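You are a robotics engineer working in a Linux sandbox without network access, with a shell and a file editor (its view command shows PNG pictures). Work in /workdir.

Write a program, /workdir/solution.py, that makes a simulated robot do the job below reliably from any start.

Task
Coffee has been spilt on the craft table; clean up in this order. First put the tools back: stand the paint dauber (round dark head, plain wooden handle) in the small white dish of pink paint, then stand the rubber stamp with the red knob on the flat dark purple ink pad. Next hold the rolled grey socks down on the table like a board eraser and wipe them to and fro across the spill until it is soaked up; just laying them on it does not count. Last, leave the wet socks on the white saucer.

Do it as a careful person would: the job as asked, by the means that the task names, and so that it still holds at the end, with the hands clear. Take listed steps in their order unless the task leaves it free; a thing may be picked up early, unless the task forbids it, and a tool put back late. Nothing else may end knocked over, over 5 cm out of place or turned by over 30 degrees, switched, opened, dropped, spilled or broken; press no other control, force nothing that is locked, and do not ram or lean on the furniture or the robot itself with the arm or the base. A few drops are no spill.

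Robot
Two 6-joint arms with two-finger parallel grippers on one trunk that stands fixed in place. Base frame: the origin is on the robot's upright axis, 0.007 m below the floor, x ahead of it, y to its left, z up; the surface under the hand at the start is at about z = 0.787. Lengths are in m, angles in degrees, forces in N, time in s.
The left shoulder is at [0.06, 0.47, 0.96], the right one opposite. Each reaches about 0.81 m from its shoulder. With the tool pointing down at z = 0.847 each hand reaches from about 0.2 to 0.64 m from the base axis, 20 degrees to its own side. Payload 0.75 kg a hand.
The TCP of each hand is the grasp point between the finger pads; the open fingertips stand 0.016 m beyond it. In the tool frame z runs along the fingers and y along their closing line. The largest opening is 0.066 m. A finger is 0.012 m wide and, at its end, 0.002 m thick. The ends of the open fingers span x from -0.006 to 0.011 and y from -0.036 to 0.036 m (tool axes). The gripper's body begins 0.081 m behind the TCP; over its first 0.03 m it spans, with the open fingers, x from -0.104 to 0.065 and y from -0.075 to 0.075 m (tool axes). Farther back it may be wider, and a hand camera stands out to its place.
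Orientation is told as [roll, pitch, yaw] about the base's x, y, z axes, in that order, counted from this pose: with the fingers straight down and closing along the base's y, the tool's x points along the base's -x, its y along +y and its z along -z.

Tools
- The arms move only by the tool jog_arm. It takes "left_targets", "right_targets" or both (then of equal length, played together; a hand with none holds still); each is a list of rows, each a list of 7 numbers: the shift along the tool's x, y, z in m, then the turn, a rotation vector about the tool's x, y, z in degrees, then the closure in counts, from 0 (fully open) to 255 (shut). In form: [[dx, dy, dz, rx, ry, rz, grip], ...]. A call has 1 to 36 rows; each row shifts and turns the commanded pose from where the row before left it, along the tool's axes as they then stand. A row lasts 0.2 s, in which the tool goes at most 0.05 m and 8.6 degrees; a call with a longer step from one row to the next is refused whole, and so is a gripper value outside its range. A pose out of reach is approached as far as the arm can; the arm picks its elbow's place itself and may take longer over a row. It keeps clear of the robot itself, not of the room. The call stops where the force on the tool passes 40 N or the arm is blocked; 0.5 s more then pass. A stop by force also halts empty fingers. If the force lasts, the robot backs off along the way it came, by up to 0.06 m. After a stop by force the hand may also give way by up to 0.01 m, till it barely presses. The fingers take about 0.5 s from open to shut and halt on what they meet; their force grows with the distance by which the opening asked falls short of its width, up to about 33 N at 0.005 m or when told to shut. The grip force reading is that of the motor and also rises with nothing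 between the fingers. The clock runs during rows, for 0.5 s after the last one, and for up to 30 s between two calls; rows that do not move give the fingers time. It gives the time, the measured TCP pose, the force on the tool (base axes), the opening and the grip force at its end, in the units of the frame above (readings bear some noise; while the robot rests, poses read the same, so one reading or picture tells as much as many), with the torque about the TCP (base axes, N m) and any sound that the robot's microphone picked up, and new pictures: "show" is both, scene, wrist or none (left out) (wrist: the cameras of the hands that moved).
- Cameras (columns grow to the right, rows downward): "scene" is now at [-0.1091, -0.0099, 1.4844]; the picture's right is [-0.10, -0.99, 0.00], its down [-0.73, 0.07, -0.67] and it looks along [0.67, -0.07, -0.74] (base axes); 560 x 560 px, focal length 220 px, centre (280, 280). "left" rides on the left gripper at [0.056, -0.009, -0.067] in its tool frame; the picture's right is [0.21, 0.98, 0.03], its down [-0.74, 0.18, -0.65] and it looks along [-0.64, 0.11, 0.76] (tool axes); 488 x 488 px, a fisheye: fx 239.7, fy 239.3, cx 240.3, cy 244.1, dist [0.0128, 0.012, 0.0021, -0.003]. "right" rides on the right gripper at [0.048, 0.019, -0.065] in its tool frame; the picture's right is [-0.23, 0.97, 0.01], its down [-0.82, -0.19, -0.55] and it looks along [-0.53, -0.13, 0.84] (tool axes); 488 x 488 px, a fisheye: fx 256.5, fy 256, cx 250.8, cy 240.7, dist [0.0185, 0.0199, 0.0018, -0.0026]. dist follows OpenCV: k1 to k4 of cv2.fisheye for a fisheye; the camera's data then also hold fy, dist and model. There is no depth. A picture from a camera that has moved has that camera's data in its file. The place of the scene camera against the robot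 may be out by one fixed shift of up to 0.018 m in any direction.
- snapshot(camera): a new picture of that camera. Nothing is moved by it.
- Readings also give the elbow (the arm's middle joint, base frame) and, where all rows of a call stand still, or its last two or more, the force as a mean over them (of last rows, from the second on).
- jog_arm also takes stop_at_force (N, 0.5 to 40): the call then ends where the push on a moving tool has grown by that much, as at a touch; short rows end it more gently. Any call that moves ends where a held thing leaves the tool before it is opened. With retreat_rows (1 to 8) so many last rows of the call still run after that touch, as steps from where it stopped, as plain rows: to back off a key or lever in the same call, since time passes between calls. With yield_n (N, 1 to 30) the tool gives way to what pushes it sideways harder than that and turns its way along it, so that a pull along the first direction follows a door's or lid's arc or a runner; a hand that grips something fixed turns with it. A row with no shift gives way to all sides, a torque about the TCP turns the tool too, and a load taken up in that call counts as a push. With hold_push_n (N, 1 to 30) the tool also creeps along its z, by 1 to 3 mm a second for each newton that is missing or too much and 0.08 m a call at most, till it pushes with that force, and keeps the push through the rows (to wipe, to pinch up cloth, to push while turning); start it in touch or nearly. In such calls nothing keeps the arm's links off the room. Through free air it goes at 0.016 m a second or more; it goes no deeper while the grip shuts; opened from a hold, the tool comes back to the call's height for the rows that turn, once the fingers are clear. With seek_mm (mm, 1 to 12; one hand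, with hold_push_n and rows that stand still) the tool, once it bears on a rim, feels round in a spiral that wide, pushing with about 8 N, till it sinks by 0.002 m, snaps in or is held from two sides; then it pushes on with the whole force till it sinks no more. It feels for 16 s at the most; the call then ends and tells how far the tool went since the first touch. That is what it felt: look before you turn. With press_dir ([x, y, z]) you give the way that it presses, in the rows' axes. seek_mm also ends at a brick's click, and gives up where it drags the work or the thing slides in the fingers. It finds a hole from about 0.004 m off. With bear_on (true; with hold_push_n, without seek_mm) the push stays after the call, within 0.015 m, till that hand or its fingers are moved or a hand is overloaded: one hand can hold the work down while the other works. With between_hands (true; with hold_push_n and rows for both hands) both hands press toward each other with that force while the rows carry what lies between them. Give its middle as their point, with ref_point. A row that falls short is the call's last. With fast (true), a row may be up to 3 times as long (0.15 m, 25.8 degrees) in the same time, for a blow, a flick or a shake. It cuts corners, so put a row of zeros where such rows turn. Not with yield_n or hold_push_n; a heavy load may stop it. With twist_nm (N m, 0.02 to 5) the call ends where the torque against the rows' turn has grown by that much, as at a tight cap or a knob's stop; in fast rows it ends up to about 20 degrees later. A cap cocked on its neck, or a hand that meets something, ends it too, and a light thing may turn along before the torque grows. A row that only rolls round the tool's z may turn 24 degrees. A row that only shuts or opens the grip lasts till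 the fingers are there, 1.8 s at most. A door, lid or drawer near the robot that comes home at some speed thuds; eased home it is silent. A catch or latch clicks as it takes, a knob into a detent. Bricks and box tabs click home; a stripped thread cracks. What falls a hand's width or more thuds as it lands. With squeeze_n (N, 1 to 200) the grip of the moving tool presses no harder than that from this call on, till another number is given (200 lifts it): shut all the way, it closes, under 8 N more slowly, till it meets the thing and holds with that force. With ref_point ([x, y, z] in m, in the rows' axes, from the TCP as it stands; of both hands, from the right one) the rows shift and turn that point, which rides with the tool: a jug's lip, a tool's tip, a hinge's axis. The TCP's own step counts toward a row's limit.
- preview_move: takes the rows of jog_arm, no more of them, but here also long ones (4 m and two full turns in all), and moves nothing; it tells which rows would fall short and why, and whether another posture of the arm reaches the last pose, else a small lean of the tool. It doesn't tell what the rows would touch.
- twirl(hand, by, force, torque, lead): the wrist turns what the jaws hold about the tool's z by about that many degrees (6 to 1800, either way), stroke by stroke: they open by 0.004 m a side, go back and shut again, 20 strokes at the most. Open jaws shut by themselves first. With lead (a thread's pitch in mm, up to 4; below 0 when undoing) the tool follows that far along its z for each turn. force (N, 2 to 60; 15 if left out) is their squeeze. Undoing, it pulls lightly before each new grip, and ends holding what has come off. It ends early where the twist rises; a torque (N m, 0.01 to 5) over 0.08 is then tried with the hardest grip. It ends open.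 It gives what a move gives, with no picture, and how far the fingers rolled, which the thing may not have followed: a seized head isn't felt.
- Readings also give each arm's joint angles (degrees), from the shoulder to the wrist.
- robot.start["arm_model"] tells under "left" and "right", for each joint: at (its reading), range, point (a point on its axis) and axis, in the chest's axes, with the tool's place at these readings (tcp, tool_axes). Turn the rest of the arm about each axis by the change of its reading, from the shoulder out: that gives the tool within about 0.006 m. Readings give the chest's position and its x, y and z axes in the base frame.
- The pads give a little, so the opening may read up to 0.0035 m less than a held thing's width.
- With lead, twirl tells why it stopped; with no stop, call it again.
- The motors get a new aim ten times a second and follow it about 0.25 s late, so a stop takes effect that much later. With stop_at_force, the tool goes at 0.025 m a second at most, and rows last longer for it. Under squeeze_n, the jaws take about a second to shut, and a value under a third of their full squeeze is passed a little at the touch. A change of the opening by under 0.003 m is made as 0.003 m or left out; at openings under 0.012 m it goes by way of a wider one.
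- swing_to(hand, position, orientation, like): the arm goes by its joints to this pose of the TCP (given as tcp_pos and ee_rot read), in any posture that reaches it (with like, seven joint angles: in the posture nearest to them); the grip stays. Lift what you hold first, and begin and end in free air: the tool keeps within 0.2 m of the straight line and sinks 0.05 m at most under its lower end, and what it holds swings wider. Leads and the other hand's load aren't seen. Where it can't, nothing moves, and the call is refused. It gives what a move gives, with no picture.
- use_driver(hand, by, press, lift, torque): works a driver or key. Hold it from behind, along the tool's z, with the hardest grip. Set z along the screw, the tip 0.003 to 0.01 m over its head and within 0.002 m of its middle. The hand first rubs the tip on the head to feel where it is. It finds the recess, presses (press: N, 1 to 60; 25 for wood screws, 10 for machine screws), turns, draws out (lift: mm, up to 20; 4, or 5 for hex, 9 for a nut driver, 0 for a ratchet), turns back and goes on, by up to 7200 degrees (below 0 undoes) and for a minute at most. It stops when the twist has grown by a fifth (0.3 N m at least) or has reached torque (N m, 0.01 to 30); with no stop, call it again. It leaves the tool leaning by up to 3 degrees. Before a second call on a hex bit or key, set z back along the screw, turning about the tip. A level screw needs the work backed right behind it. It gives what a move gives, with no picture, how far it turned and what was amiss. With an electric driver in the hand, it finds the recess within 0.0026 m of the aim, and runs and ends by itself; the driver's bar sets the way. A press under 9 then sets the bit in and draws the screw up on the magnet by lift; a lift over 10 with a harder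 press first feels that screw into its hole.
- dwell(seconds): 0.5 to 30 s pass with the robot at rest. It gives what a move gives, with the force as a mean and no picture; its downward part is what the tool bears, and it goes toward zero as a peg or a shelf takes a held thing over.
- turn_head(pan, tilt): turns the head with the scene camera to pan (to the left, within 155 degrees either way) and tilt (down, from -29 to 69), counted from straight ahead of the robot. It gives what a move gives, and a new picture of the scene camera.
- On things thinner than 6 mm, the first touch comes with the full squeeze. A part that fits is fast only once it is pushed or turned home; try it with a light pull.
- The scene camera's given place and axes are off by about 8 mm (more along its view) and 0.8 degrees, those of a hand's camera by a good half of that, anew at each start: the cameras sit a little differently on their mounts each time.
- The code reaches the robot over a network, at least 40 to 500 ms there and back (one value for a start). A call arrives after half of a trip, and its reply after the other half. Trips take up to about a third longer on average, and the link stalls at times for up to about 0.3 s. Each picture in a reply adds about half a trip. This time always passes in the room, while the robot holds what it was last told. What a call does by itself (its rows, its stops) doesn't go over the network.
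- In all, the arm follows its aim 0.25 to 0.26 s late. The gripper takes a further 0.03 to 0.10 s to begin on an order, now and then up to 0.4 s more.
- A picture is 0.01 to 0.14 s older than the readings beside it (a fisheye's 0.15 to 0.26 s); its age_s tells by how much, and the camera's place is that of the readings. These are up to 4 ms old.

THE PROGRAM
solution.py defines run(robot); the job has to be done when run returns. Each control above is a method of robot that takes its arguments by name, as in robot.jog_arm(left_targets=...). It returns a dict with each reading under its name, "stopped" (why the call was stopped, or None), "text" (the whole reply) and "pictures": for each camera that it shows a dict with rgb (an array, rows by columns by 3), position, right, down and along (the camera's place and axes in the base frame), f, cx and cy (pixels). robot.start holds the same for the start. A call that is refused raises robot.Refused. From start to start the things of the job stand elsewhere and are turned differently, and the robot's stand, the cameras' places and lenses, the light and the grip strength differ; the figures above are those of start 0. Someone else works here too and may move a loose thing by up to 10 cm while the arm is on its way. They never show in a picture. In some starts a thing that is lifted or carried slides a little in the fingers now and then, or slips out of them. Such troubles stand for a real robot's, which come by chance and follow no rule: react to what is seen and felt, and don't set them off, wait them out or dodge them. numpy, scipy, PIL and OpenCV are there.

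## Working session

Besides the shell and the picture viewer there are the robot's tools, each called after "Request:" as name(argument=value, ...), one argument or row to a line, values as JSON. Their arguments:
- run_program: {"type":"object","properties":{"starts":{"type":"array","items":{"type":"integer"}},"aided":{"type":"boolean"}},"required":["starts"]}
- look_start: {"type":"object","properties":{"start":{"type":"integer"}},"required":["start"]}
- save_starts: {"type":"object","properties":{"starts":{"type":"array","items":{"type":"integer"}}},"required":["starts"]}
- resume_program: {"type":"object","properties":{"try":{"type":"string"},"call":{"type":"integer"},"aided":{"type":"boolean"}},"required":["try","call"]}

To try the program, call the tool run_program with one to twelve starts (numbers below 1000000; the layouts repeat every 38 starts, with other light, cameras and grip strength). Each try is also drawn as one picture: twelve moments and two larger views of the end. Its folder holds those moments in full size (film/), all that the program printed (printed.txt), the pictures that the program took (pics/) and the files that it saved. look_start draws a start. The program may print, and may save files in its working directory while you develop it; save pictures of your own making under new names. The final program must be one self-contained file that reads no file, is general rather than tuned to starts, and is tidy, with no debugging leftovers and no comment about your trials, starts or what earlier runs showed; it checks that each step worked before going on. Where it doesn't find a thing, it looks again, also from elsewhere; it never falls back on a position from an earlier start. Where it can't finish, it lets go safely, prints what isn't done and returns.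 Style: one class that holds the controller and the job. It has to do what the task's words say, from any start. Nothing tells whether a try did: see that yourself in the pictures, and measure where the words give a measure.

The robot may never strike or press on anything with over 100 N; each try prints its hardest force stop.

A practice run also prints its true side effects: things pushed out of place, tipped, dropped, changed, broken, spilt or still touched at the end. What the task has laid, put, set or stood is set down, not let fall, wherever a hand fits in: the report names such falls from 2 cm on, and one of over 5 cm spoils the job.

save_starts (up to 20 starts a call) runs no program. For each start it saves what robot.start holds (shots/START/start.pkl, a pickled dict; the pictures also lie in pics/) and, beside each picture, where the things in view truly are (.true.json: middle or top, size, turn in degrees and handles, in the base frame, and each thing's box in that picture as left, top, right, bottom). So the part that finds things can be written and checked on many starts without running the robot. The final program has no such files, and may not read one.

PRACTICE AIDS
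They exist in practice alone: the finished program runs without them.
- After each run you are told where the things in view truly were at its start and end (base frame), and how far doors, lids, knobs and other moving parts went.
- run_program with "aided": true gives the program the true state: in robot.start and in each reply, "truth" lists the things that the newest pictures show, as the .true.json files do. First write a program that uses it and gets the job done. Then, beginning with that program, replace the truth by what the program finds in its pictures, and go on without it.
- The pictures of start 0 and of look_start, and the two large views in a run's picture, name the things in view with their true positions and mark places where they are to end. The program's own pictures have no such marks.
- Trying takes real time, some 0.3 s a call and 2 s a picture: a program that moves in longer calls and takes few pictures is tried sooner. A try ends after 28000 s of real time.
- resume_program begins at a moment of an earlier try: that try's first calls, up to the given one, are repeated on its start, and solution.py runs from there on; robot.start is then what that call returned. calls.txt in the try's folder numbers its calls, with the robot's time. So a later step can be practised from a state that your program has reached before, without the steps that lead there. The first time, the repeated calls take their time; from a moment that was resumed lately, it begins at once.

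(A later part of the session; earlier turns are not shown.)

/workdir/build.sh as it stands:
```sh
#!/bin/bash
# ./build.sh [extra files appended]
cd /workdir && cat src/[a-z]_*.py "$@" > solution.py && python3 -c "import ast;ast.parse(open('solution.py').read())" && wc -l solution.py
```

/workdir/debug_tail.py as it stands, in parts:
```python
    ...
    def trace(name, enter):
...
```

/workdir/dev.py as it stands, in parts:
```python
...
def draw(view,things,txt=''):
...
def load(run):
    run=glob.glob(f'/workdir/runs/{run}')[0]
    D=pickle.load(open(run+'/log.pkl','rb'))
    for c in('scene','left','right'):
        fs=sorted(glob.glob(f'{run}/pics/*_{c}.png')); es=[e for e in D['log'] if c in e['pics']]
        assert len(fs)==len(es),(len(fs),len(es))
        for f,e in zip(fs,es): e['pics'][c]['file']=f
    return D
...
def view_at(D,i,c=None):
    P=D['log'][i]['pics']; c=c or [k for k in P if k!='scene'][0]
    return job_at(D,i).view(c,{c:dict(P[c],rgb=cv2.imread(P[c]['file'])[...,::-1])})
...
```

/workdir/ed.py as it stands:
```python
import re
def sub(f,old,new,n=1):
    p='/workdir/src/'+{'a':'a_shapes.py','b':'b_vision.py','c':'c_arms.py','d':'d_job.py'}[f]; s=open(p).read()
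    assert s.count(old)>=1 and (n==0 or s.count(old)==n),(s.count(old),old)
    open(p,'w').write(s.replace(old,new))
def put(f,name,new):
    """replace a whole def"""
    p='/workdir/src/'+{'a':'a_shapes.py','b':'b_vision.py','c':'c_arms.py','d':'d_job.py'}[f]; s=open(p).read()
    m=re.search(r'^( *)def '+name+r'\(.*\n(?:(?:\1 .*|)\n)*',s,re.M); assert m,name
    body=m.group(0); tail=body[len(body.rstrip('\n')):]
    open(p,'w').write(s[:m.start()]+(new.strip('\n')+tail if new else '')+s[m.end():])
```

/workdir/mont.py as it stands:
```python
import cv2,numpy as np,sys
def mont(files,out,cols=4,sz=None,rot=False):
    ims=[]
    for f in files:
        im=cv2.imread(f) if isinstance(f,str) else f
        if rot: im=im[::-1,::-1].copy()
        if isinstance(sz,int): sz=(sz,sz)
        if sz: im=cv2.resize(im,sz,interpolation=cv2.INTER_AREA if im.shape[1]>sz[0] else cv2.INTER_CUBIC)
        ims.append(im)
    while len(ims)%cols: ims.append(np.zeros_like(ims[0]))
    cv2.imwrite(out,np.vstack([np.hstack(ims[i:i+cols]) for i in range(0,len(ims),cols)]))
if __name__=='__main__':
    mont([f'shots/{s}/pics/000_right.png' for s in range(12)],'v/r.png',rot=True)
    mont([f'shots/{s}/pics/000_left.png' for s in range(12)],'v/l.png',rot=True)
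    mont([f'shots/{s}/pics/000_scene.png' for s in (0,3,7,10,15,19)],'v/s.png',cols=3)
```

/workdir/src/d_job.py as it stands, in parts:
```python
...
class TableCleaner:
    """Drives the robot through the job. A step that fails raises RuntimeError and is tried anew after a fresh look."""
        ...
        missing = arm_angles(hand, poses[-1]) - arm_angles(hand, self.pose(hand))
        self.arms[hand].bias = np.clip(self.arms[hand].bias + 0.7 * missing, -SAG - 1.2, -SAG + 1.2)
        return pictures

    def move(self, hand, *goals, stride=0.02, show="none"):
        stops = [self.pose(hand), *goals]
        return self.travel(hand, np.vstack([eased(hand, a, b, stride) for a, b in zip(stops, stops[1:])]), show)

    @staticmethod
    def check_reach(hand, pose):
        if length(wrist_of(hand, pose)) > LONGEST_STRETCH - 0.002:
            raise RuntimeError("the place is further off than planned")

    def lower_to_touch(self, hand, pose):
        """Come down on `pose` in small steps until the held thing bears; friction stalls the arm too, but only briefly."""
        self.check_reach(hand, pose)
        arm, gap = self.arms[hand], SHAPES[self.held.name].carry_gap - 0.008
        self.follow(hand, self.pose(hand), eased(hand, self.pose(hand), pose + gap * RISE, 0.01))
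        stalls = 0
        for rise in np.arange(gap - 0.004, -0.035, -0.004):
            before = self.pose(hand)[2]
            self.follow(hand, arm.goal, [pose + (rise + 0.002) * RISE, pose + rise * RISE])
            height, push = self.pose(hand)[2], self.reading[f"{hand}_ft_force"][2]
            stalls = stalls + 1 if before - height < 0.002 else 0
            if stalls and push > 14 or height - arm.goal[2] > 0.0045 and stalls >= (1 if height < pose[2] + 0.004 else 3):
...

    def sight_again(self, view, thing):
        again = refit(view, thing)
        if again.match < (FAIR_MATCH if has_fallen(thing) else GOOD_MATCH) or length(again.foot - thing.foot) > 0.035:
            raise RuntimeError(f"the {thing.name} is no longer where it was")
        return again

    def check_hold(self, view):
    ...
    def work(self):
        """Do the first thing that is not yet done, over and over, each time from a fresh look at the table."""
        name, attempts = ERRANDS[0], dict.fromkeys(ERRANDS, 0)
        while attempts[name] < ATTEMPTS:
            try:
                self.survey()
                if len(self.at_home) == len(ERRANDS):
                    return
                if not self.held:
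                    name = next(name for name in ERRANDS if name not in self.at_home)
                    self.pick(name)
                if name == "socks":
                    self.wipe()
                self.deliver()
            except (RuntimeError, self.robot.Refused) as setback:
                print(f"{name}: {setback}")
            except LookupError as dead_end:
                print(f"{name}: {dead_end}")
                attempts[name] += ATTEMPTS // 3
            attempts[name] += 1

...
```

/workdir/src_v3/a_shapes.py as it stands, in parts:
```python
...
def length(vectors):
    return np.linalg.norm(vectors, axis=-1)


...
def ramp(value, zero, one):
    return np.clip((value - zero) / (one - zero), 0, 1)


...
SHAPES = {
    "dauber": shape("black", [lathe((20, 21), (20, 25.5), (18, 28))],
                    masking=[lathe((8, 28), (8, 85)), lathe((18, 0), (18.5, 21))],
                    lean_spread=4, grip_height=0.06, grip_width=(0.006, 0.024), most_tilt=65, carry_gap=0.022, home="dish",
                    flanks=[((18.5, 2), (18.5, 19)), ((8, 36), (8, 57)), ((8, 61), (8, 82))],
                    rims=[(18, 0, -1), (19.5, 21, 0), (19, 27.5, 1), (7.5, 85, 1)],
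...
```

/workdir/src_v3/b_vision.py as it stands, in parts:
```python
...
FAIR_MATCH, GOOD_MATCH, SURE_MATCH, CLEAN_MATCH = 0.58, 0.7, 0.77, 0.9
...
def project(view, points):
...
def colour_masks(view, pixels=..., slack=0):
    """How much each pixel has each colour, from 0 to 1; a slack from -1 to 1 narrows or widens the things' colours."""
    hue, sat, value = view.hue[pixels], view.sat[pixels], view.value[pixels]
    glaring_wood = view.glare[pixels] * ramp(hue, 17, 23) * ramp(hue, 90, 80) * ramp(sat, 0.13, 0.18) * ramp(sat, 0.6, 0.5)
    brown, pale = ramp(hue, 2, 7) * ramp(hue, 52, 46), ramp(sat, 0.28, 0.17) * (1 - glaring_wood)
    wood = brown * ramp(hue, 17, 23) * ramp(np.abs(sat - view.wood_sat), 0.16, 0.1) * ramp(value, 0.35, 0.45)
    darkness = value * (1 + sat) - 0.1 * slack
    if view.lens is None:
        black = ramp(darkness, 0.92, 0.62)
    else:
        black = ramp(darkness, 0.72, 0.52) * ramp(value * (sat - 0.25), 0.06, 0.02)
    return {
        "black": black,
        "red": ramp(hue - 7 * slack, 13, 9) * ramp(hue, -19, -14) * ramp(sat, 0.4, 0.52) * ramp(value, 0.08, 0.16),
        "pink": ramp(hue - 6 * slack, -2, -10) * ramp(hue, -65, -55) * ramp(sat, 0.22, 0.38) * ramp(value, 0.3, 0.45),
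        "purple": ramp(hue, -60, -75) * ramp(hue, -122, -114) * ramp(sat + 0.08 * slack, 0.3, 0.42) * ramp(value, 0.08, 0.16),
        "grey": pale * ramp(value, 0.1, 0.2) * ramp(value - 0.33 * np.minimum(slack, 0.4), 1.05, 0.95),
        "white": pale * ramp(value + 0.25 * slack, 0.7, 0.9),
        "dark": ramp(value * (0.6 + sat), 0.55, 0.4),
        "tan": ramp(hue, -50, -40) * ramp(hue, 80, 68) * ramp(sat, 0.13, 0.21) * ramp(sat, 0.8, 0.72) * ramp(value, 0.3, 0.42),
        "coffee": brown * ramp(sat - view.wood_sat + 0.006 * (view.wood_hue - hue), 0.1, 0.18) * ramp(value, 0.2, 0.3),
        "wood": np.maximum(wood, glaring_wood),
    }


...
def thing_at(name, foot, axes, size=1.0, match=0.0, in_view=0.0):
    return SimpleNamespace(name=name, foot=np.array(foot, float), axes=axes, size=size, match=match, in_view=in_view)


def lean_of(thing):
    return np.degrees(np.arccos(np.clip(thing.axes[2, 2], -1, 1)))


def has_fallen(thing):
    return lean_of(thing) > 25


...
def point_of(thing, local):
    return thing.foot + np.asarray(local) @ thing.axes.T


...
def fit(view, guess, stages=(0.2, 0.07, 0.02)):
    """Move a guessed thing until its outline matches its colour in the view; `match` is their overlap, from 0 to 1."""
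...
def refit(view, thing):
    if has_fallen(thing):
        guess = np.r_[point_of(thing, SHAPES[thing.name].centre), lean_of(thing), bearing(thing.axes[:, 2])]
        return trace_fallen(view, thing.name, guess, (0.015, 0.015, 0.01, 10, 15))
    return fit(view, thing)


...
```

```bash
cd /workdir && cat > t30.py <<'EOF'
from dev import *
import re,os
from multiprocessing import Pool
def one(run):
    out={}
    try: D=load(os.path.basename(run))
    except Exception as e: return out
    T=open(run+'/trace.txt').read(); prev=None
    for i,kind,foot,m,ln in re.findall(r'#(\d+) (sight\w*) = <stamp \[(.*?)\] m([\d.]+) v[\d.]+ lean (\d+)',T):
        i=int(i); foot=np.array([float(x) for x in foot.split()])
        if int(ln)>22: prev=None; continue
        if kind=='sight' or prev is None or length(prev-foot)>.05: prev=foot+(.004,-.004,.003)
        v=view_at(D,i); th=fit(v,thing_at('stamp',prev,np.eye(3)))
        out[os.path.basename(run),i]=(th.match,th.foot,lean_of(th))
        if float(m)>.9: prev=foot
    for i in [int(i) for i in re.findall(r'#(\d+) scene.*sta:(?:there|moved)',T)][:2]:
        th=[m for m in D['maps'] if len(m)>2][0][-1].get('stamp')
        th=fit(view_at(D,i,'scene'),th); out[os.path.basename(run),-i]=(th.match,th.foot,0)
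    return out
if __name__=='__main__':
    R={}
    with Pool(4) as p:
        for o in p.map(one,[r for r in sorted(glob.glob('runs/01[1-7]_*')) if os.path.exists(r+'/log.pkl')]): R.update(o)
    pickle.dump(R,open(f'/tmp/{sys.argv[1]}.pkl','wb')); print(len(R),np.percentile([v[0] for v in R.values()],[0,1,5,25,50]))
    if len(sys.argv)>2:
        O=pickle.load(open(f'/tmp/{sys.argv[2]}.pkl','rb'))
        for k in R:
            if abs(R[k][0]-O[k][0])>.03 or length(R[k][1]-O[k][1])>.002 or R[k][0]<.8: print(k,round(O[k][0],2),round(R[k][0],2),((R[k][1]-O[k][1])*1000).round(1))
EOF
export OMP_NUM_THREADS=1 OPENBLAS_NUM_THREADS=1; nproc; time python t30.py old && python - <<'EOF'
from ed import *
sub('b','''        "red": ramp(hue - 7 * slack, 13, 9) * ramp(hue, -19, -14) * ramp(sat, 0.4, 0.52) * ramp(value, 0.08, 0.16),
''','''        "red": ramp(hue - np.minimum(12 * slack, 7), 13, 9) * ramp(hue, -19, -14) * ramp(sat, 0.4, 0.52) * lit,
''')
sub('b','''ramp(sat + 0.08 * slack, 0.3, 0.42) * ramp(value, 0.08, 0.16),''','''ramp(sat + 0.08 * slack, 0.3, 0.42) * lit,''')
sub('b','''    darkness = value * (1 + sat) - 0.1 * slack
''','''    darkness, lit = value * (1 + sat) - 0.1 * slack, ramp(value, 0.08, 0.16)
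''')
EOF
python t30.py new old
```

```text
1
327 [0.718 0.763 0.865 0.946 0.965]
327 [0.703 0.742 0.838 0.934 0.964]
('011_start17', 39) 0.98 0.95 [-1.   0.4  0.8]
('011_start46', 42) 0.89 0.92 [-0.2  0.  -0.3]
('011_start46', -3) 0.95 0.91 [-0.5 -0.  -0.3]
('011_start47', 40) 0.95 0.97 [-0.6  0.8  1.9]
('011_start47', 55) 0.97 0.87 [ 14.7  -8.  -10.9]
('011_start53', -4) 0.88 0.85 [-0.3  0.2  0. ]
('011_start56', 55) 0.97 0.95 [ 1.1 -0.2 -1.7]
('012_start42', -4) 0.96 0.88 [-0.2 -0.3 -0.1]
('012_start48', -4) 0.88 0.95 [-0.3 -0.3 -0.1]
('012_start49', -3) 0.98 0.91 [-0.2 -0.1  0. ]
('012_start53', -4) 0.88 0.91 [ 2.  -1.6  0.3]
('012_start56', 40) 0.97 0.88 [ 19.6 -13.  -13.5]
('012_start56', -4) 0.95 1.0 [-0.4  0.1 -0.2]
('012_start88', -4) 0.92 0.86 [-0.1  0.  -0.1]
('012_start95', -3) 0.9 0.86 [ 0.5 -0.2  0.1]
('012_start95', -4) 0.86 0.93 [-0.6  0.7 -0.1]
('013_start54', -6) 0.94 0.86 [-0.  -0.3 -0.3]
('013_start76', -5) 1.0 0.96 [-0.3 -0.   0. ]
('013_start80', -3) 0.9 0.87 [-0.2  0.2  0.2]
('013_start83', -3) 0.93 0.9 [-0.2  0.1 -0.2]
('013_start85', 39) 0.89 0.93 [-21.1  19.7  16.2]
('013_start85', 55) 0.96 0.93 [ 1.1 -0.4 -2.9]
('013_start86', -4) 0.92 0.86 [ 0.2 -0.1 -0.1]
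('013_start9', -3) 0.96 0.9 [-0.6  0.2 -0. ]
('013_start9', -22) 0.98 0.94 [-0.7  0.3  0. ]
('014_start0', -3) 0.86 0.83 [-0.2  0.1 -0.1]
('014_start3', -4) 0.92 0.89 [ 0.5 -0.2  0.1]
('014_start44', -4) 0.95 0.9 [-0.3  0.   0.1]
('014_start5', -3) 0.94 0.91 [ 0.  -0.1 -0.1]
('014_start5', -4) 0.91 0.96 [ 0.1 -0.3 -0.1]
('015_start0', -3) 0.92 0.81 [-1.   0.4  0.1]
('015_start0', -17) 0.86 0.83 [-0.3  0.2  0.1]
('015_start3', 77) 0.76 0.76 [ 2.   2.7 -0.8]
('015_start3', 78) 0.76 0.76 [-1.9  1.1 -0.3]
('015_start3', 79) 0.72 0.73 [-3.2 -0.8  0.2]
('015_start3', -3) 0.92 0.89 [-1.2 -0.3 -0.5]
('015_start3', -4) 0.94 0.89 [ 1.3 -0.1  0.3]
('015_start46', -3) 0.97 0.91 [-0.5 -0.  -0.3]
('015_start5', -3) 0.94 0.91 [-0.  -0.1 -0.2]
('016_start20', 43) 0.87 0.84 [-0.4  0.5  1.5]
('016_start20', -3) 0.93 0.84 [-0.7  0.3  0. ]
('016_start22', -3) 0.9 0.93 [ 0.1 -0.1  0. ]
('016_start22', -4) 0.88 0.96 [-0.4  0.5 -0.1]
('016_start24', -3) 0.92 0.96 [ 0.4 -0.3 -0.1]
('017_start44', -4) 0.95 0.9 [ 0.2 -0.1 -0. ]
('017_start46', 152) 0.78 0.78 [ 0. -1. -1.]
('017_start46', 153) 0.77 0.78 [-1.7  2.9  2.1]
('017_start46', 154) 0.87 0.87 [-0.2  1.9  1.1]
('017_start46', 162) 0.78 0.78 [ 0.5 -0.5  0.1]
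('017_start46', 163) 0.83 0.7 [-2.9  5.9  9.4]
('017_start46', 164) 0.91 0.87 [0.1 0.  0.5]
('017_start46', 172) 0.79 0.83 [-0.4 -0.7 -0.2]
('017_start46', 173) 0.77 0.8 [-2.7  3.8  4.4]
('017_start46', 174) 0.87 0.77 [-0.6  1.7  3. ]
('017_start46', 182) 0.82 0.78 [ 2.  -2.6 -3.4]
('017_start46', 183) 0.85 0.73 [-1.9  3.   6.9]
('017_start46', 184) 0.73 0.74 [-1.8  4.9  4.1]
('017_start46', -3) 0.97 0.91 [-0.6 -0.  -0.3]
('017_start5', -4) 0.92 0.97 [-0.2 -0.  -0. ]
real	0m20.461s
user	0m35.239s
sys	0m1.056s
```

```bash
cd /workdir && cat > t28.py <<'EOF'
from dev import *
import re
A=[];B=[];C=[]
for run,i in (('017_start46',152),('011_start47',55),('012_start56',40),('013_start85',39),('016_start20',43)):
    D=load(run); T=open(f'runs/{run}/trace.txt').read()
    foot=[float(x) for x in re.search(rf'#{i} sight\w* = <stamp \[(.*?)\]',T).group(1).split()]
    v=view_at(D,i); th=fit(v,thing_at('stamp',foot,np.eye(3)))
    x,y=487-project(v,point_of(th,SHAPES['stamp'].centre)).astype(int); r=100 if length(v.eye-th.foot)<.15 else 60
    cr=lambda im:cv2.resize(im[y-r:y+r,x-r:x+r],(280,280),interpolation=cv2.INTER_NEAREST)
    A.append(cr(draw(v,[th])))
    B.append(cr(cv2.applyColorMap((ramp(v.hue,-15,35)*255).astype(np.uint8)[::-1,::-1],cv2.COLORMAP_TURBO)))
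    C.append(cr(cv2.applyColorMap((ramp(v.sat,.3,1)*255).astype(np.uint8)[::-1,::-1],cv2.COLORMAP_TURBO)))
    print(run,th.match)
mont(A+B+C,'v/a.png',5)
EOF
python t28.py
```

```text
017_start46 0.846987951807229
011_start47 0.9746031746031746
012_start56 0.9705882352941176
013_start85 0.9493464052287581
016_start20 0.933240611961057
```

View /workdir/v/a.png

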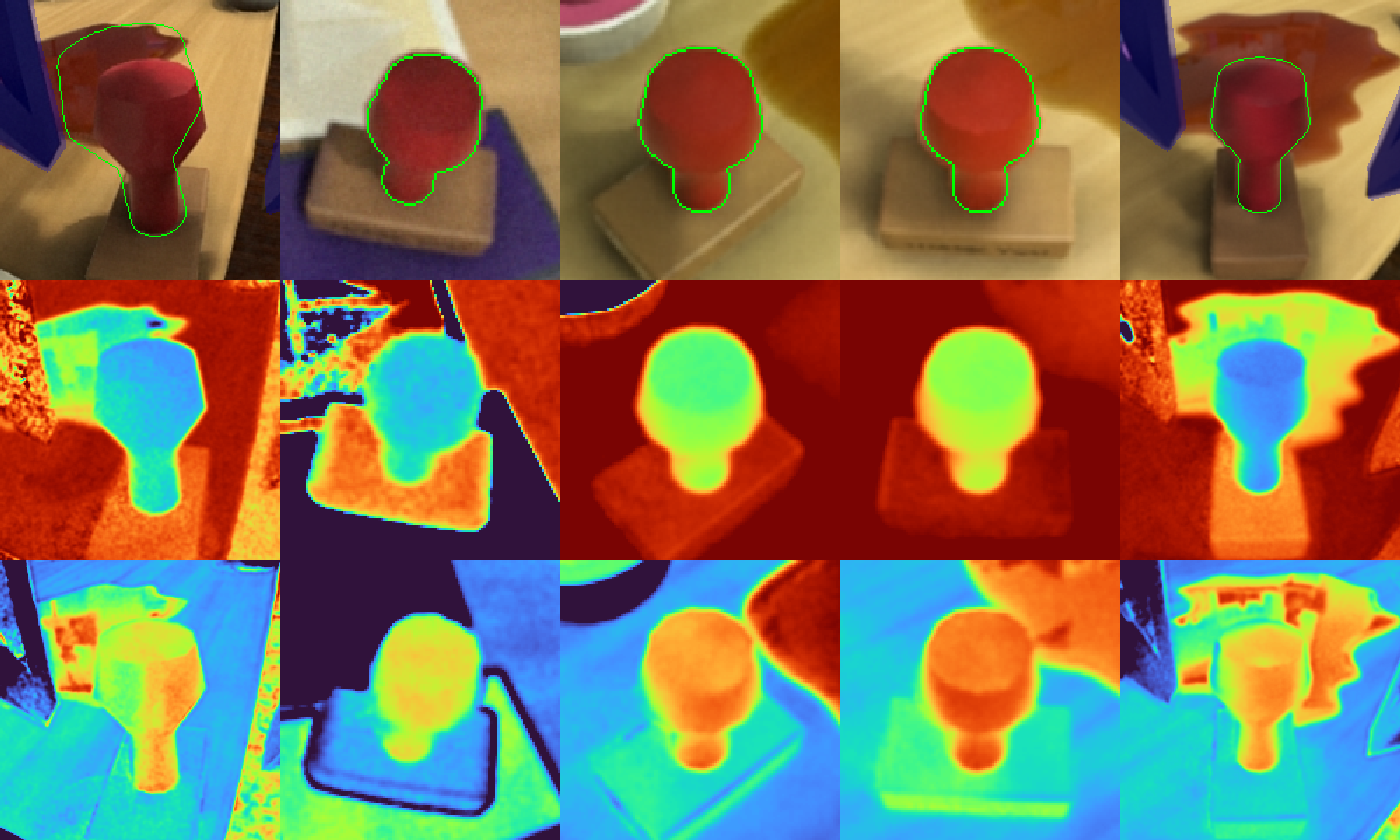

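```bash
cd /workdir && cp src_v3/b_vision.py src/b_vision.py && cat > t31.py <<'EOF'
import re,glob,os,numpy as np
n=0
for run in sorted(glob.glob('runs/01[1-9]_*')):
    if not os.path.exists(run+'/trace.txt'): continue
    prev=None
    for l in open(run+'/trace.txt'):
        if '> deliver' in l or '> survey' in l: prev=None; inpick=False
        if '> pick' in l: inpick=True
        m=re.search(r'#(\d+) (sight\w*) = <(\w+) \[(.*?)\] m([\d.]+) v[\d.]+ lean (\d+)',l)
        if not m or not inpick or int(m[6])>22: continue
        cur=(m[3],np.array([float(x) for x in m[4].split()]),float(m[5]))
        if m[2]=='sight_again' and prev:
            n+=1; d=(cur[1]-prev[1])*1000
            if cur[2]<prev[2]-.05 or np.linalg.norm(d)>9: print(os.path.basename(run),m[1],cur[0],prev[2],cur[2],d.round())
        prev=cur
print(n)
EOF
python t31.py
```

```text
011_start47 134 dauber 0.9 0.82 [-1.  0.  5.]
011_start49 8 dauber 0.95 0.89 [ 1.  0. -1.]
011_start56 42 stamp 0.97 0.9 [ 0.  0. -1.]
011_start88 42 socks 0.83 0.9 [-10. -13.   3.]
011_start88 47 socks 0.81 0.9 [  9. -15.   5.]
011_start88 48 socks 0.9 0.9 [-17.  19.  -2.]
011_start88 49 socks 0.9 0.89 [ 15. -17.   4.]
011_start88 50 socks 0.89 0.88 [ -6. -26.   4.]
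011_start88 51 socks 0.88 0.94 [-22. -13.  -4.]
012_start95 59 socks 0.81 0.85 [-3.  0. 10.]
013_start77 85 socks 0.94 0.86 [ 0. -3.  1.]
015_start0 49 dauber 0.94 0.84 [ 4. -1.  1.]
016_start20 43 stamp 0.95 0.88 [ 0.  1. -1.]
016_start23 43 socks 0.96 0.85 [ 1. -1.  4.]
017_start0 38 dauber 0.96 0.9 [3. 1. 1.]
017_start46 152 stamp 0.95 0.78 [0. 2. 2.]
017_start46 153 stamp 0.78 0.83 [-5.  6.  8.]
017_start46 154 stamp 0.83 0.8 [-3.  4. 10.]
017_start46 162 stamp 0.95 0.79 [-3.  6.  5.]
017_start46 164 stamp 0.77 0.76 [-4.  5.  9.]
017_start46 172 stamp 0.95 0.79 [0. 4. 3.]
017_start46 174 stamp 0.78 0.84 [-5.  4.  9.]
017_start46 175 stamp 0.84 0.79 [-2.  5.  9.]
017_start46 182 stamp 0.96 0.79 [-1.  4.  4.]
017_start46 183 stamp 0.79 0.73 [-1.  1.  4.]
384
```

```bash
cd /workdir && python - <<'EOF'
from ed import *
sub('d','''    def sight_again(self, view, thing):
        again = refit(view, thing)
        if again.match < (FAIR_MATCH if has_fallen(thing) else GOOD_MATCH) or length(again.foot - thing.foot) > 0.035:
            raise RuntimeError(f"the {thing.name} is no longer where it was")
        return again
''','''    @staticmethod
    def sight_again(view, thing):
        """Find a thing anew; a much poorer fit at about the same place only confirms it, for like colours lie behind it."""
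        again = refit(view, thing)
        moved = length(again.foot - thing.foot)
        if again.match < (FAIR_MATCH if has_fallen(thing) else GOOD_MATCH) or moved > 0.035:
            raise RuntimeError(f"the {thing.name} is no longer where it was")
        return thing if again.match < thing.match - 0.08 and moved < 0.015 and not has_fallen(thing) else again
''')
sub('d','''            except LookupError as dead_end:''','''            except (LookupError, ValueError) as dead_end:''')
EOF
cat > t28.py <<'EOF'
from dev import *
D=load('017_start46')
for seq in ((150,151,152),(160,161,162),(170,171,172),(180,181,182)):
    th=thing_at('stamp',[0.28,0.066,0.787],np.eye(3))
    for i in seq:
        th=TableCleaner.sight_again(view_at(D,i),th); print(i,th.foot,round(th.match,2),end=' | ')
    print()
EOF
python t28.py; ./build.sh debug_tail.py; ls runs | sed 's/.*start//' | sort -n | uniq | tr '\n' ' '
```

```text
150 [0.279 0.066 0.788] 0.95 | 151 [0.281 0.065 0.785] 0.95 | 152 [0.281 0.065 0.785] 0.95 | 
160 [0.28  0.065 0.787] 0.97 | 161 [0.281 0.064 0.784] 0.97 | 162 [0.281 0.064 0.784] 0.97 | 
170 [0.28  0.066 0.787] 0.97 | 171 [0.281 0.065 0.785] 0.94 | 172 [0.281 0.065 0.785] 0.94 | 
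180 [0.279 0.064 0.787] 0.96 | 181 [0.28  0.063 0.784] 0.95 | 182 [0.28  0.063 0.784] 0.95 | 
1482 solution.py
0 1 2 3 4 5 6 7 9 10 14 16 17 19 20 21 22 23 24 25 42 44 46 47 48 49 51 53 54 56 76 77 80 83 85 86 88 95 
```

Request:
run_program(
  starts=[115,116,118,121,122,125,126,127,128,130,131,134],
  aided=true,
)

```text
start 115: the program ran to its end; ended at 434 s after 182 calls; force stops 0; side effects: none; picture: runs/018_start115/film.png
truly, at the start (base frame, m): paint dauber middle [0.57, -0.003, 0.83], turned 55.0 degrees; dish of pink paint middle [0.543, 0.119, 0.8], turned 102.0 degrees; rubber stamp middle [0.517, -0.057, 0.823], turned -175.0 degrees; ink pad middle [0.487, 0.232, 0.795], turned 103.0 degrees; rolled socks middle [0.467, -0.194, 0.812], turned 97.0 degrees; saucer middle [0.345, 0.324, 0.797], turned -173.0 degrees; label maker z key middle [0.559, -0.272, 0.826], slid to -0.0 (shut 0.0, open 0.003); label maker a key middle [0.571, -0.253, 0.826], slid to -0.0 (shut 0.0, open 0.003); label maker q key middle [0.583, -0.233, 0.826], slid to -0.0 (shut 0.0, open 0.003); label maker s key middle [0.582, -0.267, 0.826], slid to -0.0 (shut 0.0, open 0.003); label maker x key middle [0.57, -0.287, 0.826], slid to -0.0 (shut 0.0, open 0.003); label maker w key middle [0.593, -0.248, 0.826], slid to -0.0 (shut 0.0, open 0.003); label maker clear button middle [0.559, -0.313, 0.826], slid to -0.0 (shut 0.0, open 0.003); label maker d key middle [0.592, -0.282, 0.826], slid to -0.0 (shut 0.0, open 0.003); label maker power switch middle [0.625, -0.211, 0.829], slid to 0.0 (shut 0.0, open 0.014); label maker c key middle [0.58, -0.302, 0.826], slid to -0.0 (shut 0.0, open 0.003)
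truly, at the end (base frame, m): paint dauber middle [0.558, 0.108, 0.835], turned 40.0 degrees; dish of pink paint middle [0.558, 0.107, 0.8], turned 125.0 degrees; rubber stamp middle [0.49, 0.212, 0.838], turned 146.0 degrees; ink pad middle [0.487, 0.232, 0.795], turned 103.0 degrees; rolled socks middle [0.34, 0.327, 0.822], turned -110.0 degrees; saucer middle [0.345, 0.325, 0.797], turned -172.0 degrees; badge blank with its print middle [0.522, 0.534, 0.79], turned 168.0 degrees; plywood door sign middle [0.35, 0.71, 0.793], turned -84.0 degrees; label maker print button middle [0.605, -0.378, 0.826], slid to -0.0 (shut 0.0, open 0.003); gift card middle [0.503, -0.661, 0.788], turned -86.0 degrees; badge blank with its print middle [0.564, 0.593, 0.79], turned 177.0 degrees; badge blank with its print middle [0.598, 0.478, 0.79], turned 90.0 degrees; coaster with a transfer middle [0.513, 0.688, 0.789], turned -81.0 degrees; yarn ball middle [0.64, -0.506, 0.822], turned 50.0 degrees; ticket in a laminating pouch middle [0.581, 0.303, 0.788], turned -174.0 degrees; label maker middle [0.673, -0.315, 0.805], turned -55.0 degrees
truly, parts that move: label maker z key slides from 0 (shut) to 3 (open) mm: -0 at the start, -0 to -0 on the way, -0 at the end; label maker a key slides from 0 (shut) to 3 (open) mm: -0 at the start, -0 to -0 on the way, -0 at the end; label maker q key slides from 0 (shut) to 3 (open) mm: -0 at the start, -0 to -0 on the way, -0 at the end; label maker s key slides from 0 (shut) to 3 (open) mm: -0 at the start, -0 to -0 on the way, -0 at the end; label maker x key slides from 0 (shut) to 3 (open) mm: -0 at the start, -0 to -0 on the way, -0 at the end; label maker w key slides from 0 (shut) to 3 (open) mm: -0 at the start, -0 to -0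 on the way, -0 at the end; label maker clear button slides from 0 (shut) to 3 (open) mm: -0 at the start, -0 to -0 on the way, -0 at the end; label maker d key slides from 0 (shut) to 3 (open) mm: -0 at the start, -0 to -0 on the way, -0 at the end
socks: the dauber has moved
Done.

start 116: the program ran to its end; ended at 220 s after 85 calls; force stops 0; side effects: none; picture: runs/018_start116/film.png
truly, at the start (base frame, m): paint dauber middle [0.464, -0.143, 0.819], turned 46.0 degrees; dish of pink paint middle [0.51, -0.054, 0.789], turned -39.0 degrees; rubber stamp middle [0.559, -0.197, 0.813], turned 89.0 degrees; ink pad middle [0.44, 0.132, 0.785], turned 75.0 degrees; rolled socks middle [0.305, -0.254, 0.802], turned -2.0 degrees; saucer middle [0.301, 0.13, 0.787], turned 170.0 degrees; ticket in a laminating pouch middle [0.537, 0.16, 0.777], turned 180.0 degrees; label maker clear button middle [0.513, -0.32, 0.816], slid to -0.0 (shut 0.0, open 0.003); label maker z key middle [0.548, -0.298, 0.816], slid to -0.0 (shut 0.0, open 0.003); label maker x key middle [0.541, -0.315, 0.816], slid to -0.0 (shut 0.0, open 0.003); label maker c key middle [0.534, -0.332, 0.816], slid to -0.0 (shut 0.0, open 0.003); label maker v key middle [0.528, -0.348, 0.816], slid to -0.0 (shut 0.0, open 0.003); label maker print button middle [0.484, -0.394, 0.816], slid to -0.0 (shut 0.0, open 0.003); label maker b key middle [0.521, -0.365, 0.816], slid to -0.0 (shut 0.0, open 0.003); label maker a key middle [0.57, -0.298, 0.816], slid to -0.0 (shut 0.0, open 0.003); label maker s key middle [0.564, -0.314, 0.816], slid to -0.0 (shut 0.0, open 0.003)
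truly, at the end (base frame, m): paint dauber middle [0.506, -0.051, 0.825], turned 51.0 degrees; dish of pink paint middle [0.51, -0.054, 0.789], turned -39.0 degrees; rubber stamp middle [0.442, 0.139, 0.829], turned 177.0 degrees; ink pad middle [0.44, 0.133, 0.785], turned 75.0 degrees; rolled socks middle [0.304, 0.14, 0.812], turned -21.0 degrees; saucer middle [0.302, 0.133, 0.787], turned 170.0 degrees; plywood door sign middle [0.353, 0.59, 0.783], turned -90.0 degrees; label maker l key middle [0.517, -0.431, 0.816], slid to -0.0 (shut 0.0, open 0.003); label maker p key middle [0.534, -0.448, 0.816], slid to -0.0 (shut 0.0, open 0.003); label maker o key middle [0.54, -0.431, 0.816], slid to -0.0 (shut 0.0, open 0.003); label maker b key middle [0.521, -0.365, 0.816], slid to -0.0 (shut 0.0, open 0.003); label maker h key middle [0.537, -0.381, 0.816], slid to -0.0 (shut 0.0, open 0.003); label maker v key middle [0.528, -0.348, 0.816], slid to -0.0 (shut 0.0, open 0.003); label maker clear button middle [0.513, -0.32, 0.816], slid to -0.0 (shut 0.0, open 0.003); label maker g key middle [0.544, -0.364, 0.816], slid to -0.0 (shut 0.0, open 0.003); coaster with a transfer middle [0.513, 0.55, 0.779], turned -87.0 degrees
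truly, parts that move: label maker clear button slides from 0 (shut) to 3 (open) mm: -0 at the start, -0 to -0 on the way, -0 at the end; label maker z key slides from 0 (shut) to 3 (open) mm: -0 at the start, -0 to -0 on the way, -0 at the end; label maker x key slides from 0 (shut) to 3 (open) mm: -0 at the start, -0 to -0 on the way, -0 at the end; label maker c key slides from 0 (shut) to 3 (open) mm: -0 at the start, -0 to -0 on the way, -0 at the end; label maker v key slides from 0 (shut) to 3 (open) mm: -0 at the start, -0 to -0 on the way, -0 at the end; label maker print button slides from 0 (shut) to 3 (open) mm: -0 at the start, -0 to -0 on the way, -0 at the end; label maker b key slides from 0 (shut) to 3 (open) mm: -0 at the start, -0 to -0 on the way, -0 at the end; label maker a key slides from 0 (shut) to 3 (open) mm: -0 at the start, -0 to -0 on the way, -0 at the end
Done.

start 118: the program ran to its end; ended at 279 s after 105 calls; force stops 4, the hardest at 59 N; side effects: dauber tipped; picture: runs/018_start118/film.png
truly, at the start (base frame, m): paint dauber middle [0.44, -0.21, 0.816], turned 173.0 degrees; dish of pink paint middle [0.494, -0.004, 0.786], turned 6.0 degrees; rubber stamp middle [0.533, -0.166, 0.81], turned -118.0 degrees; ink pad middle [0.417, 0.14, 0.781], turned 98.0 degrees; rolled socks middle [0.301, -0.474, 0.799], turned 62.0 degrees; saucer middle [0.299, 0.053, 0.784], turned -110.0 degrees; label maker print button middle [0.469, -0.385, 0.813], slid to -0.0 (shut 0.0, open 0.003); label maker m key middle [0.487, -0.402, 0.813], slid to -0.0 (shut 0.0, open 0.003); label maker n key middle [0.502, -0.391, 0.813], slid to -0.0 (shut 0.0, open 0.003); label maker l key middle [0.478, -0.435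, 0.813], slid to -0.0 (shut 0.0, open 0.003); label maker k key middle [0.493, -0.424, 0.813], slid to -0.0 (shut 0.0, open 0.003); label maker b key middle [0.516, -0.38, 0.813], slid to -0.0 (shut 0.0, open 0.003); label maker j key middle [0.507, -0.413, 0.813], slid to -0.0 (shut 0.0, open 0.003); label maker clear button middle [0.533, -0.338, 0.813], slid to -0.0 (shut 0.0, open 0.003); label maker v key middle [0.531, -0.369, 0.813], slid to -0.0 (shut 0.0, open 0.003); label maker p key middle [0.484, -0.457, 0.813], slid to -0.0 (shut 0.0, open 0.003)
truly, at the end (base frame, m): paint dauber middle [0.42, -0.252, 0.79], turned 10.0 degrees; dish of pink paint middle [0.494, -0.004, 0.786], turned 6.0 degrees; rubber stamp middle [0.533, -0.166, 0.81], turned -118.0 degrees; ink pad middle [0.417, 0.14, 0.781], turned 98.0 degrees; rolled socks middle [0.301, -0.474, 0.799], turned 62.0 degrees; saucer middle [0.299, 0.053, 0.784], turned -110.0 degrees; label maker l key middle [0.478, -0.435, 0.813], slid to -0.0 (shut 0.0, open 0.003); label maker p key middle [0.484, -0.457, 0.813], slid to -0.0 (shut 0.0, open 0.003); label maker print button middle [0.469, -0.385, 0.813], slid to -0.0 (shut 0.0, open 0.003); label maker k key middle [0.493, -0.424, 0.813], slid to -0.0 (shut 0.0, open 0.003); label maker o key middle [0.498, -0.446, 0.813], slid to -0.0 (shut 0.0, open 0.003); label maker m key middle [0.487, -0.402, 0.813], slid to -0.0 (shut 0.0, open 0.003); plywood door sign middle [0.337, 0.597, 0.78], turned -90.0 degrees; label maker i key middle [0.512, -0.435, 0.813], slid to -0.0 (shut 0.0, open 0.003); label maker j key middle [0.507, -0.413, 0.813], slid to -0.0 (shut 0.0, open 0.003); label maker n key middle [0.502, -0.391, 0.813], slid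 to -0.0 (shut 0.0, open 0.003)
truly, parts that move: label maker print button slides from 0 (shut) to 3 (open) mm: -0 at the start, -0 to -0 on the way, -0 at the end; label maker m key slides from 0 (shut) to 3 (open) mm: -0 at the start, -0 to -0 on the way, -0 at the end; label maker n key slides from 0 (shut) to 3 (open) mm: -0 at the start, -0 to -0 on the way, -0 at the end; label maker l key slides from 0 (shut) to 3 (open) mm: -0 at the start, -0 to -0 on the way, -0 at the end; label maker k key slides from 0 (shut) to 3 (open) mm: -0 at the start, -0 to -0 on the way, -0 at the end; label maker b key slides from 0 (shut) to 3 (open) mm: -0 at the start, -0 to -0 on the way, -0 at the end; label maker j key slides from 0 (shut) to 3 (open) mm: -0 at the start, -0 to -0 on the way, -0 at the end; label maker clear button slides from 0 (shut) to 3 (open) mm: -0 at the start, -0 to -0 on the way, -0 at the end
dauber: it slipped out of the fingers
dauber: the dauber is no longer where it was
dauber: stopped in row 1 (right hand): the force on the tool passed its limit at 40 N (the readings are from after the stop); the commanded pose is now the measured one
dauber: the dauber is no longer where it was
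dauber: stopped in row 1 (right hand): the force on the tool passed its limit at 59 N (the readings are from after the stop); the commanded pose is now the measured one
dauber: stopped in row 1 (right hand): the force on the tool passed its limit at 55 N (the readings are from after the stop); the commanded pose is now the measured one
dauber: stopped in row 1 (right hand): the force on the tool passed its limit at 47 N (the readings are from after the stop); the commanded pose is now the measured one
dauber: the hand's camera does not show the dauber where it was expected
dauber: the dauber lies differently than was thought
Not done: the dauber not on the dish; the stamp not on the pad; the socks not on the saucer; the coffee not soaked up

start 121: the program ran to its end; ended at 289 s after 117 calls; force stops 0; side effects: none; picture: runs/018_start121/film.png
truly, at the start (base frame, m): paint dauber middle [0.531, -0.057, 0.82], turned 12.0 degrees; dish of pink paint middle [0.493, 0.128, 0.79], turned -180.0 degrees; rubber stamp middle [0.493, 0.006, 0.814], turned -97.0 degrees; ink pad middle [0.426, 0.258, 0.785], turned 76.0 degrees; rolled socks middle [0.337, -0.341, 0.803], turned -148.0 degrees; saucer middle [0.292, 0.3, 0.787], turned 27.0 degrees; label maker clear button middle [0.504, -0.212, 0.816], slid to -0.0 (shut 0.0, open 0.003); label maker z key middle [0.529, -0.18, 0.816], slid to -0.0 (shut 0.0, open 0.003); label maker x key middle [0.528, -0.198, 0.816], slid to -0.0 (shut 0.0, open 0.003); label maker c key middle [0.528, -0.216, 0.816], slid to -0.0 (shut 0.0, open 0.003); label maker a key middle [0.55, -0.172, 0.816], slid to -0.0 (shut 0.0, open 0.003); label maker s key middle [0.55, -0.19, 0.816], slid to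 -0.0 (shut 0.0, open 0.003); label maker v key middle [0.527, -0.234, 0.816], slid to -0.0 (shut 0.0, open 0.003); label maker d key middle [0.549, -0.208, 0.816], slid to -0.0 (shut 0.0, open 0.003); label maker q key middle [0.572, -0.164, 0.816], slid to -0.0 (shut 0.0, open 0.003); label maker b key middle [0.526, -0.252, 0.816], slid to -0.0 (shut 0.0, open 0.003)
truly, at the end (base frame, m): paint dauber middle [0.488, 0.12, 0.825], turned 99.0 degrees; dish of pink paint middle [0.493, 0.128, 0.79], turned -180.0 degrees; rubber stamp middle [0.43, 0.253, 0.829], turned -53.0 degrees; ink pad middle [0.426, 0.258, 0.785], turned 76.0 degrees; rolled socks middle [0.286, 0.298, 0.815], turned 20.0 degrees; saucer middle [0.292, 0.3, 0.787], turned 27.0 degrees; badge blank with its print middle [0.487, 0.586, 0.78], turned -124.0 degrees; badge blank with its print middle [0.534, 0.429, 0.78], turned 100.0 degrees; label maker print button middle [0.501, -0.292, 0.816], slid to -0.0 (shut 0.0, open 0.003); gift card middle [0.43, -0.66, 0.778], turned -88.0 degrees; plywood door sign middle [0.318, 0.715, 0.784], turned -85.0 degrees; yarn ball middle [0.589, -0.527, 0.813], turned 30.0 degrees; badge blank with its print middle [0.591, 0.491, 0.78], turned 146.0 degrees; coaster with a transfer middle [0.481, 0.689, 0.78], turned -83.0 degrees; ticket in a laminating pouch middle [0.537, 0.302, 0.778], turned -175.0 degrees; label maker v key middle [0.527, -0.234, 0.816], slid to -0.0 (shut 0.0, open 0.003)
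truly, parts that move: label maker clear button slides from 0 (shut) to 3 (open) mm: -0 at the start, -0 to -0 on the way, -0 at the end; label maker z key slides from 0 (shut) to 3 (open) mm: -0 at the start, -0 to -0 on the way, -0 at the end; label maker x key slides from 0 (shut) to 3 (open) mm: -0 at the start, -0 to -0 on the way, -0 at the end; label maker c key slides from 0 (shut) to 3 (open) mm: -0 at the start, -0 to -0 on the way, -0 at the end; label maker a key slides from 0 (shut) to 3 (open) mm: -0 at the start, -0 to -0 on the way, -0 at the end; label maker s key slides from 0 (shut) to 3 (open) mm: -0 at the start, -0 to -0 on the way, -0 at the end; label maker v key slides from 0 (shut) to 3 (open) mm: -0 at the start, -0 to -0 on the way, -0 at the end; label maker d key slides from 0 (shut) to 3 (open) mm: -0 at the start, -0 to -0 on the way, -0 at the end
dauber: the place is further off than planned
Done.

start 122: the program ran to its end; ended at 306 s after 132 calls; force stops 0; side effects: paint dish was pushed out of place; picture: runs/018_start122/film.png
truly, at the start (base frame, m): paint dauber middle [0.537, -0.087, 0.824], turned 172.0 degrees; dish of pink paint middle [0.469, 0.026, 0.794], turned 156.0 degrees; rubber stamp middle [0.439, -0.227, 0.818], turned 79.0 degrees; ink pad middle [0.466, 0.151, 0.789], turned 75.0 degrees; rolled socks middle [0.264, -0.301, 0.807], turned -157.0 degrees; saucer middle [0.328, 0.158, 0.791], turned -17.0 degrees; label maker q key middle [0.479, -0.36, 0.82], slid to -0.0 (shut 0.0, open 0.003); label maker a key middle [0.468, -0.38, 0.82], slid to -0.0 (shut 0.0, open 0.003); label maker power switch middle [0.519, -0.335, 0.824], slid to 0.0 (shut 0.0, open 0.014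); label maker z key middle [0.457, -0.4, 0.82], slid to -0.0 (shut 0.0, open 0.003); label maker w key middle [0.49, -0.374, 0.82], slid to -0.0 (shut 0.0, open 0.003); label maker s key middle [0.479, -0.394, 0.82], slid to -0.0 (shut 0.0, open 0.003); label maker x key middle [0.468, -0.414, 0.82], slid to -0.0 (shut 0.0, open 0.003); label maker e key middle [0.501, -0.388, 0.82], slid to -0.0 (shut 0.0, open 0.003); label maker d key middle [0.49, -0.408, 0.82], slid to -0.0 (shut 0.0, open 0.003); label maker c key middle [0.479, -0.428, 0.82], slid to -0.0 (shut 0.0, open 0.003)
truly, at the end (base frame, m): paint dauber middle [0.464, 0.08, 0.828], turned 95.0 degrees; dish of pink paint middle [0.461, 0.084, 0.794], turned 69.0 degrees; rubber stamp middle [0.476, 0.17, 0.833], turned 140.0 degrees; ink pad middle [0.473, 0.172, 0.789], turned 80.0 degrees; rolled socks middle [0.352, 0.215, 0.817], turned -125.0 degrees; saucer middle [0.358, 0.211, 0.791], turned -16.0 degrees; label maker clear button middle [0.458, -0.44, 0.82], slid to -0.0 (shut 0.0, open 0.003); label maker z key middle [0.457, -0.4, 0.82], slid to -0.0 (shut 0.0, open 0.003); label maker x key middle [0.468, -0.414, 0.82], slid to -0.0 (shut 0.0, open 0.003); label maker c key middle [0.479, -0.428, 0.82], slid to -0.0 (shut 0.0, open 0.003); label maker v key middle [0.49, -0.442, 0.82], slid to -0.0 (shut 0.0, open 0.003); label maker a key middle [0.468, -0.38, 0.82], slid to -0.0 (shut 0.0, open 0.003); label maker s key middle [0.479, -0.394, 0.82], slid to -0.0 (shut 0.0, open 0.003); label maker b key middle [0.501, -0.456, 0.82], slid to -0.0 (shut 0.0, open 0.003); label maker d key middle [0.49, -0.408, 0.82], slid to -0.0 (shut 0.0, open 0.003); label maker f key middle [0.501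, -0.422, 0.82], slid to -0.0 (shut 0.0, open 0.003)
truly, parts that move: label maker q key slides from 0 (shut) to 3 (open) mm: -0 at the start, -0 to -0 on the way, -0 at the end; label maker a key slides from 0 (shut) to 3 (open) mm: -0 at the start, -0 to -0 on the way, -0 at the end; label maker power switch slides from 0 (shut) to 14 (open) mm: 0 at the start, 0 to 0 on the way, 0 at the end; label maker z key slides from 0 (shut) to 3 (open) mm: -0 at the start, -0 to -0 on the way, -0 at the end; label maker w key slides from 0 (shut) to 3 (open) mm: -0 at the start, -0 to -0 on the way, -0 at the end; label maker s key slides from 0 (shut) to 3 (open) mm: -0 at the start, -0 to -0 on the way, -0 at the end; label maker x key slides from 0 (shut) to 3 (open) mm: -0 at the start, -0 to -0 on the way, -0 at the end; label maker e key slides from 0 (shut) to 3 (open) mm: -0 at the start, -0 to -0 on the way, -0 at the end
Done.

start 125: the program ran to its end; ended at 431 s after 199 calls; force stops 0; side effects: none; picture: runs/018_start125/film.png
truly, at the start (base frame, m): paint dauber middle [0.48, -0.084, 0.818], turned 101.0 degrees; dish of pink paint middle [0.548, 0.104, 0.788], turned 128.0 degrees; rubber stamp middle [0.543, -0.001, 0.811], turned -39.0 degrees; ink pad middle [0.498, 0.262, 0.783], turned 95.0 degrees; rolled socks middle [0.429, -0.324, 0.8], turned 7.0 degrees; saucer middle [0.35, 0.23, 0.785], turned -80.0 degrees; label maker z key middle [0.512, -0.219, 0.814], slid to -0.0 (shut 0.0, open 0.003); label maker a key middle [0.529, -0.203, 0.814], slid to -0.0 (shut 0.0, open 0.003); label maker clear button middle [0.5, -0.258, 0.814], slid to -0.0 (shut 0.0, open 0.003); label maker x key middle [0.518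, -0.236, 0.814], slid to -0.0 (shut 0.0, open 0.003); label maker q key middle [0.546, -0.188, 0.814], slid to -0.0 (shut 0.0, open 0.003); label maker s key middle [0.535, -0.22, 0.814], slid to -0.0 (shut 0.0, open 0.003); label maker w key middle [0.552, -0.205, 0.814], slid to -0.0 (shut 0.0, open 0.003); label maker c key middle [0.524, -0.253, 0.814], slid to -0.0 (shut 0.0, open 0.003); ticket in a laminating pouch middle [0.585, 0.279, 0.776], turned 176.0 degrees; label maker d key middle [0.541, -0.237, 0.814], slid to -0.0 (shut 0.0, open 0.003)
truly, at the end (base frame, m): paint dauber middle [0.546, 0.103, 0.823], turned 160.0 degrees; dish of pink paint middle [0.548, 0.104, 0.788], turned 128.0 degrees; rubber stamp middle [0.503, 0.263, 0.827], turned 24.0 degrees; ink pad middle [0.498, 0.262, 0.783], turned 96.0 degrees; rolled socks middle [0.354, 0.232, 0.812], turned 15.0 degrees; saucer middle [0.35, 0.23, 0.785], turned -80.0 degrees; yarn ball middle [0.516, -0.549, 0.81], turned 22.0 degrees; gift card middle [0.339, -0.658, 0.776], turned -96.0 degrees; badge blank with its print middle [0.567, 0.505, 0.778], turned 98.0 degrees; label maker l key middle [0.576, -0.34, 0.814], slid to -0.0 (shut 0.0, open 0.003); plywood door sign middle [0.427, 0.719, 0.781], turned -94.0 degrees; knitting mill yarn guide middle [0.644, -0.67, 0.957], slid to 0.0 (shut 0.0, open 0.014); label maker p key middle [0.599, -0.341, 0.814], slid to -0.0 (shut 0.0, open 0.003); rubber stamp middle [0.494, -0.748, 0.811], turned -94.0 degrees; label maker middle [0.609, -0.292, 0.793], turned -71.0 degrees; ticket in a laminating pouch middle [0.585, 0.279, 0.776], turned 176.0 degrees
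truly, parts that move: label maker z key slides from 0 (shut) to 3 (open) mm: -0 at the start, -0 to -0 on the way, -0 at the end; label maker a key slides from 0 (shut) to 3 (open) mm: -0 at the start, -0 to -0 on the way, -0 at the end; label maker clear button slides from 0 (shut) to 3 (open) mm: -0 at the start, -0 to -0 on the way, -0 at the end; label maker x key slides from 0 (shut) to 3 (open) mm: -0 at the start, -0 to -0 on the way, -0 at the end; label maker q key slides from 0 (shut) to 3 (open) mm: -0 at the start, -0 to -0 on the way, -0 at the end; label maker s key slides from 0 (shut) to 3 (open) mm: -0 at the start, -0 to -0 on the way, -0 at the end; label maker w key slides from 0 (shut) to 3 (open) mm: -0 at the start, -0 to -0 on the way, -0 at the end; label maker c key slides from 0 (shut) to 3 (open) mm: -0 at the start, -0 to -0 on the way, -0 at the end
Done.

start 126: the program ran to its end; ended at 240 s after 90 calls; force stops 1, the hardest at 45 N; side effects: none; picture: runs/018_start126/film.png
truly, at the start (base frame, m): paint dauber middle [0.533, -0.118, 0.823], turned 65.0 degrees; dish of pink paint middle [0.503, -0.017, 0.793], turned -27.0 degrees; rubber stamp middle [0.444, -0.288, 0.817], turned 178.0 degrees; ink pad middle [0.456, 0.093, 0.788], turned -93.0 degrees; rolled socks middle [0.454, -0.46, 0.806], turned 11.0 degrees; saucer middle [0.326, 0.141, 0.791], turned -104.0 degrees; ticket in a laminating pouch middle [0.559, 0.133, 0.781], turned 179.0 degrees; label maker clear button middle [0.519, -0.387, 0.819], slid to -0.0 (shut 0.0, open 0.003); label maker x key middle [0.542, -0.37, 0.819], slid to -0.0 (shut 0.0, open 0.003); badge blank with its print middle [0.547, 0.349, 0.783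], turned 169.0 degrees; badge blank with its print middle [0.625, 0.287, 0.783], turned 118.0 degrees; label maker middle [0.617, -0.445, 0.798], turned -85.0 degrees
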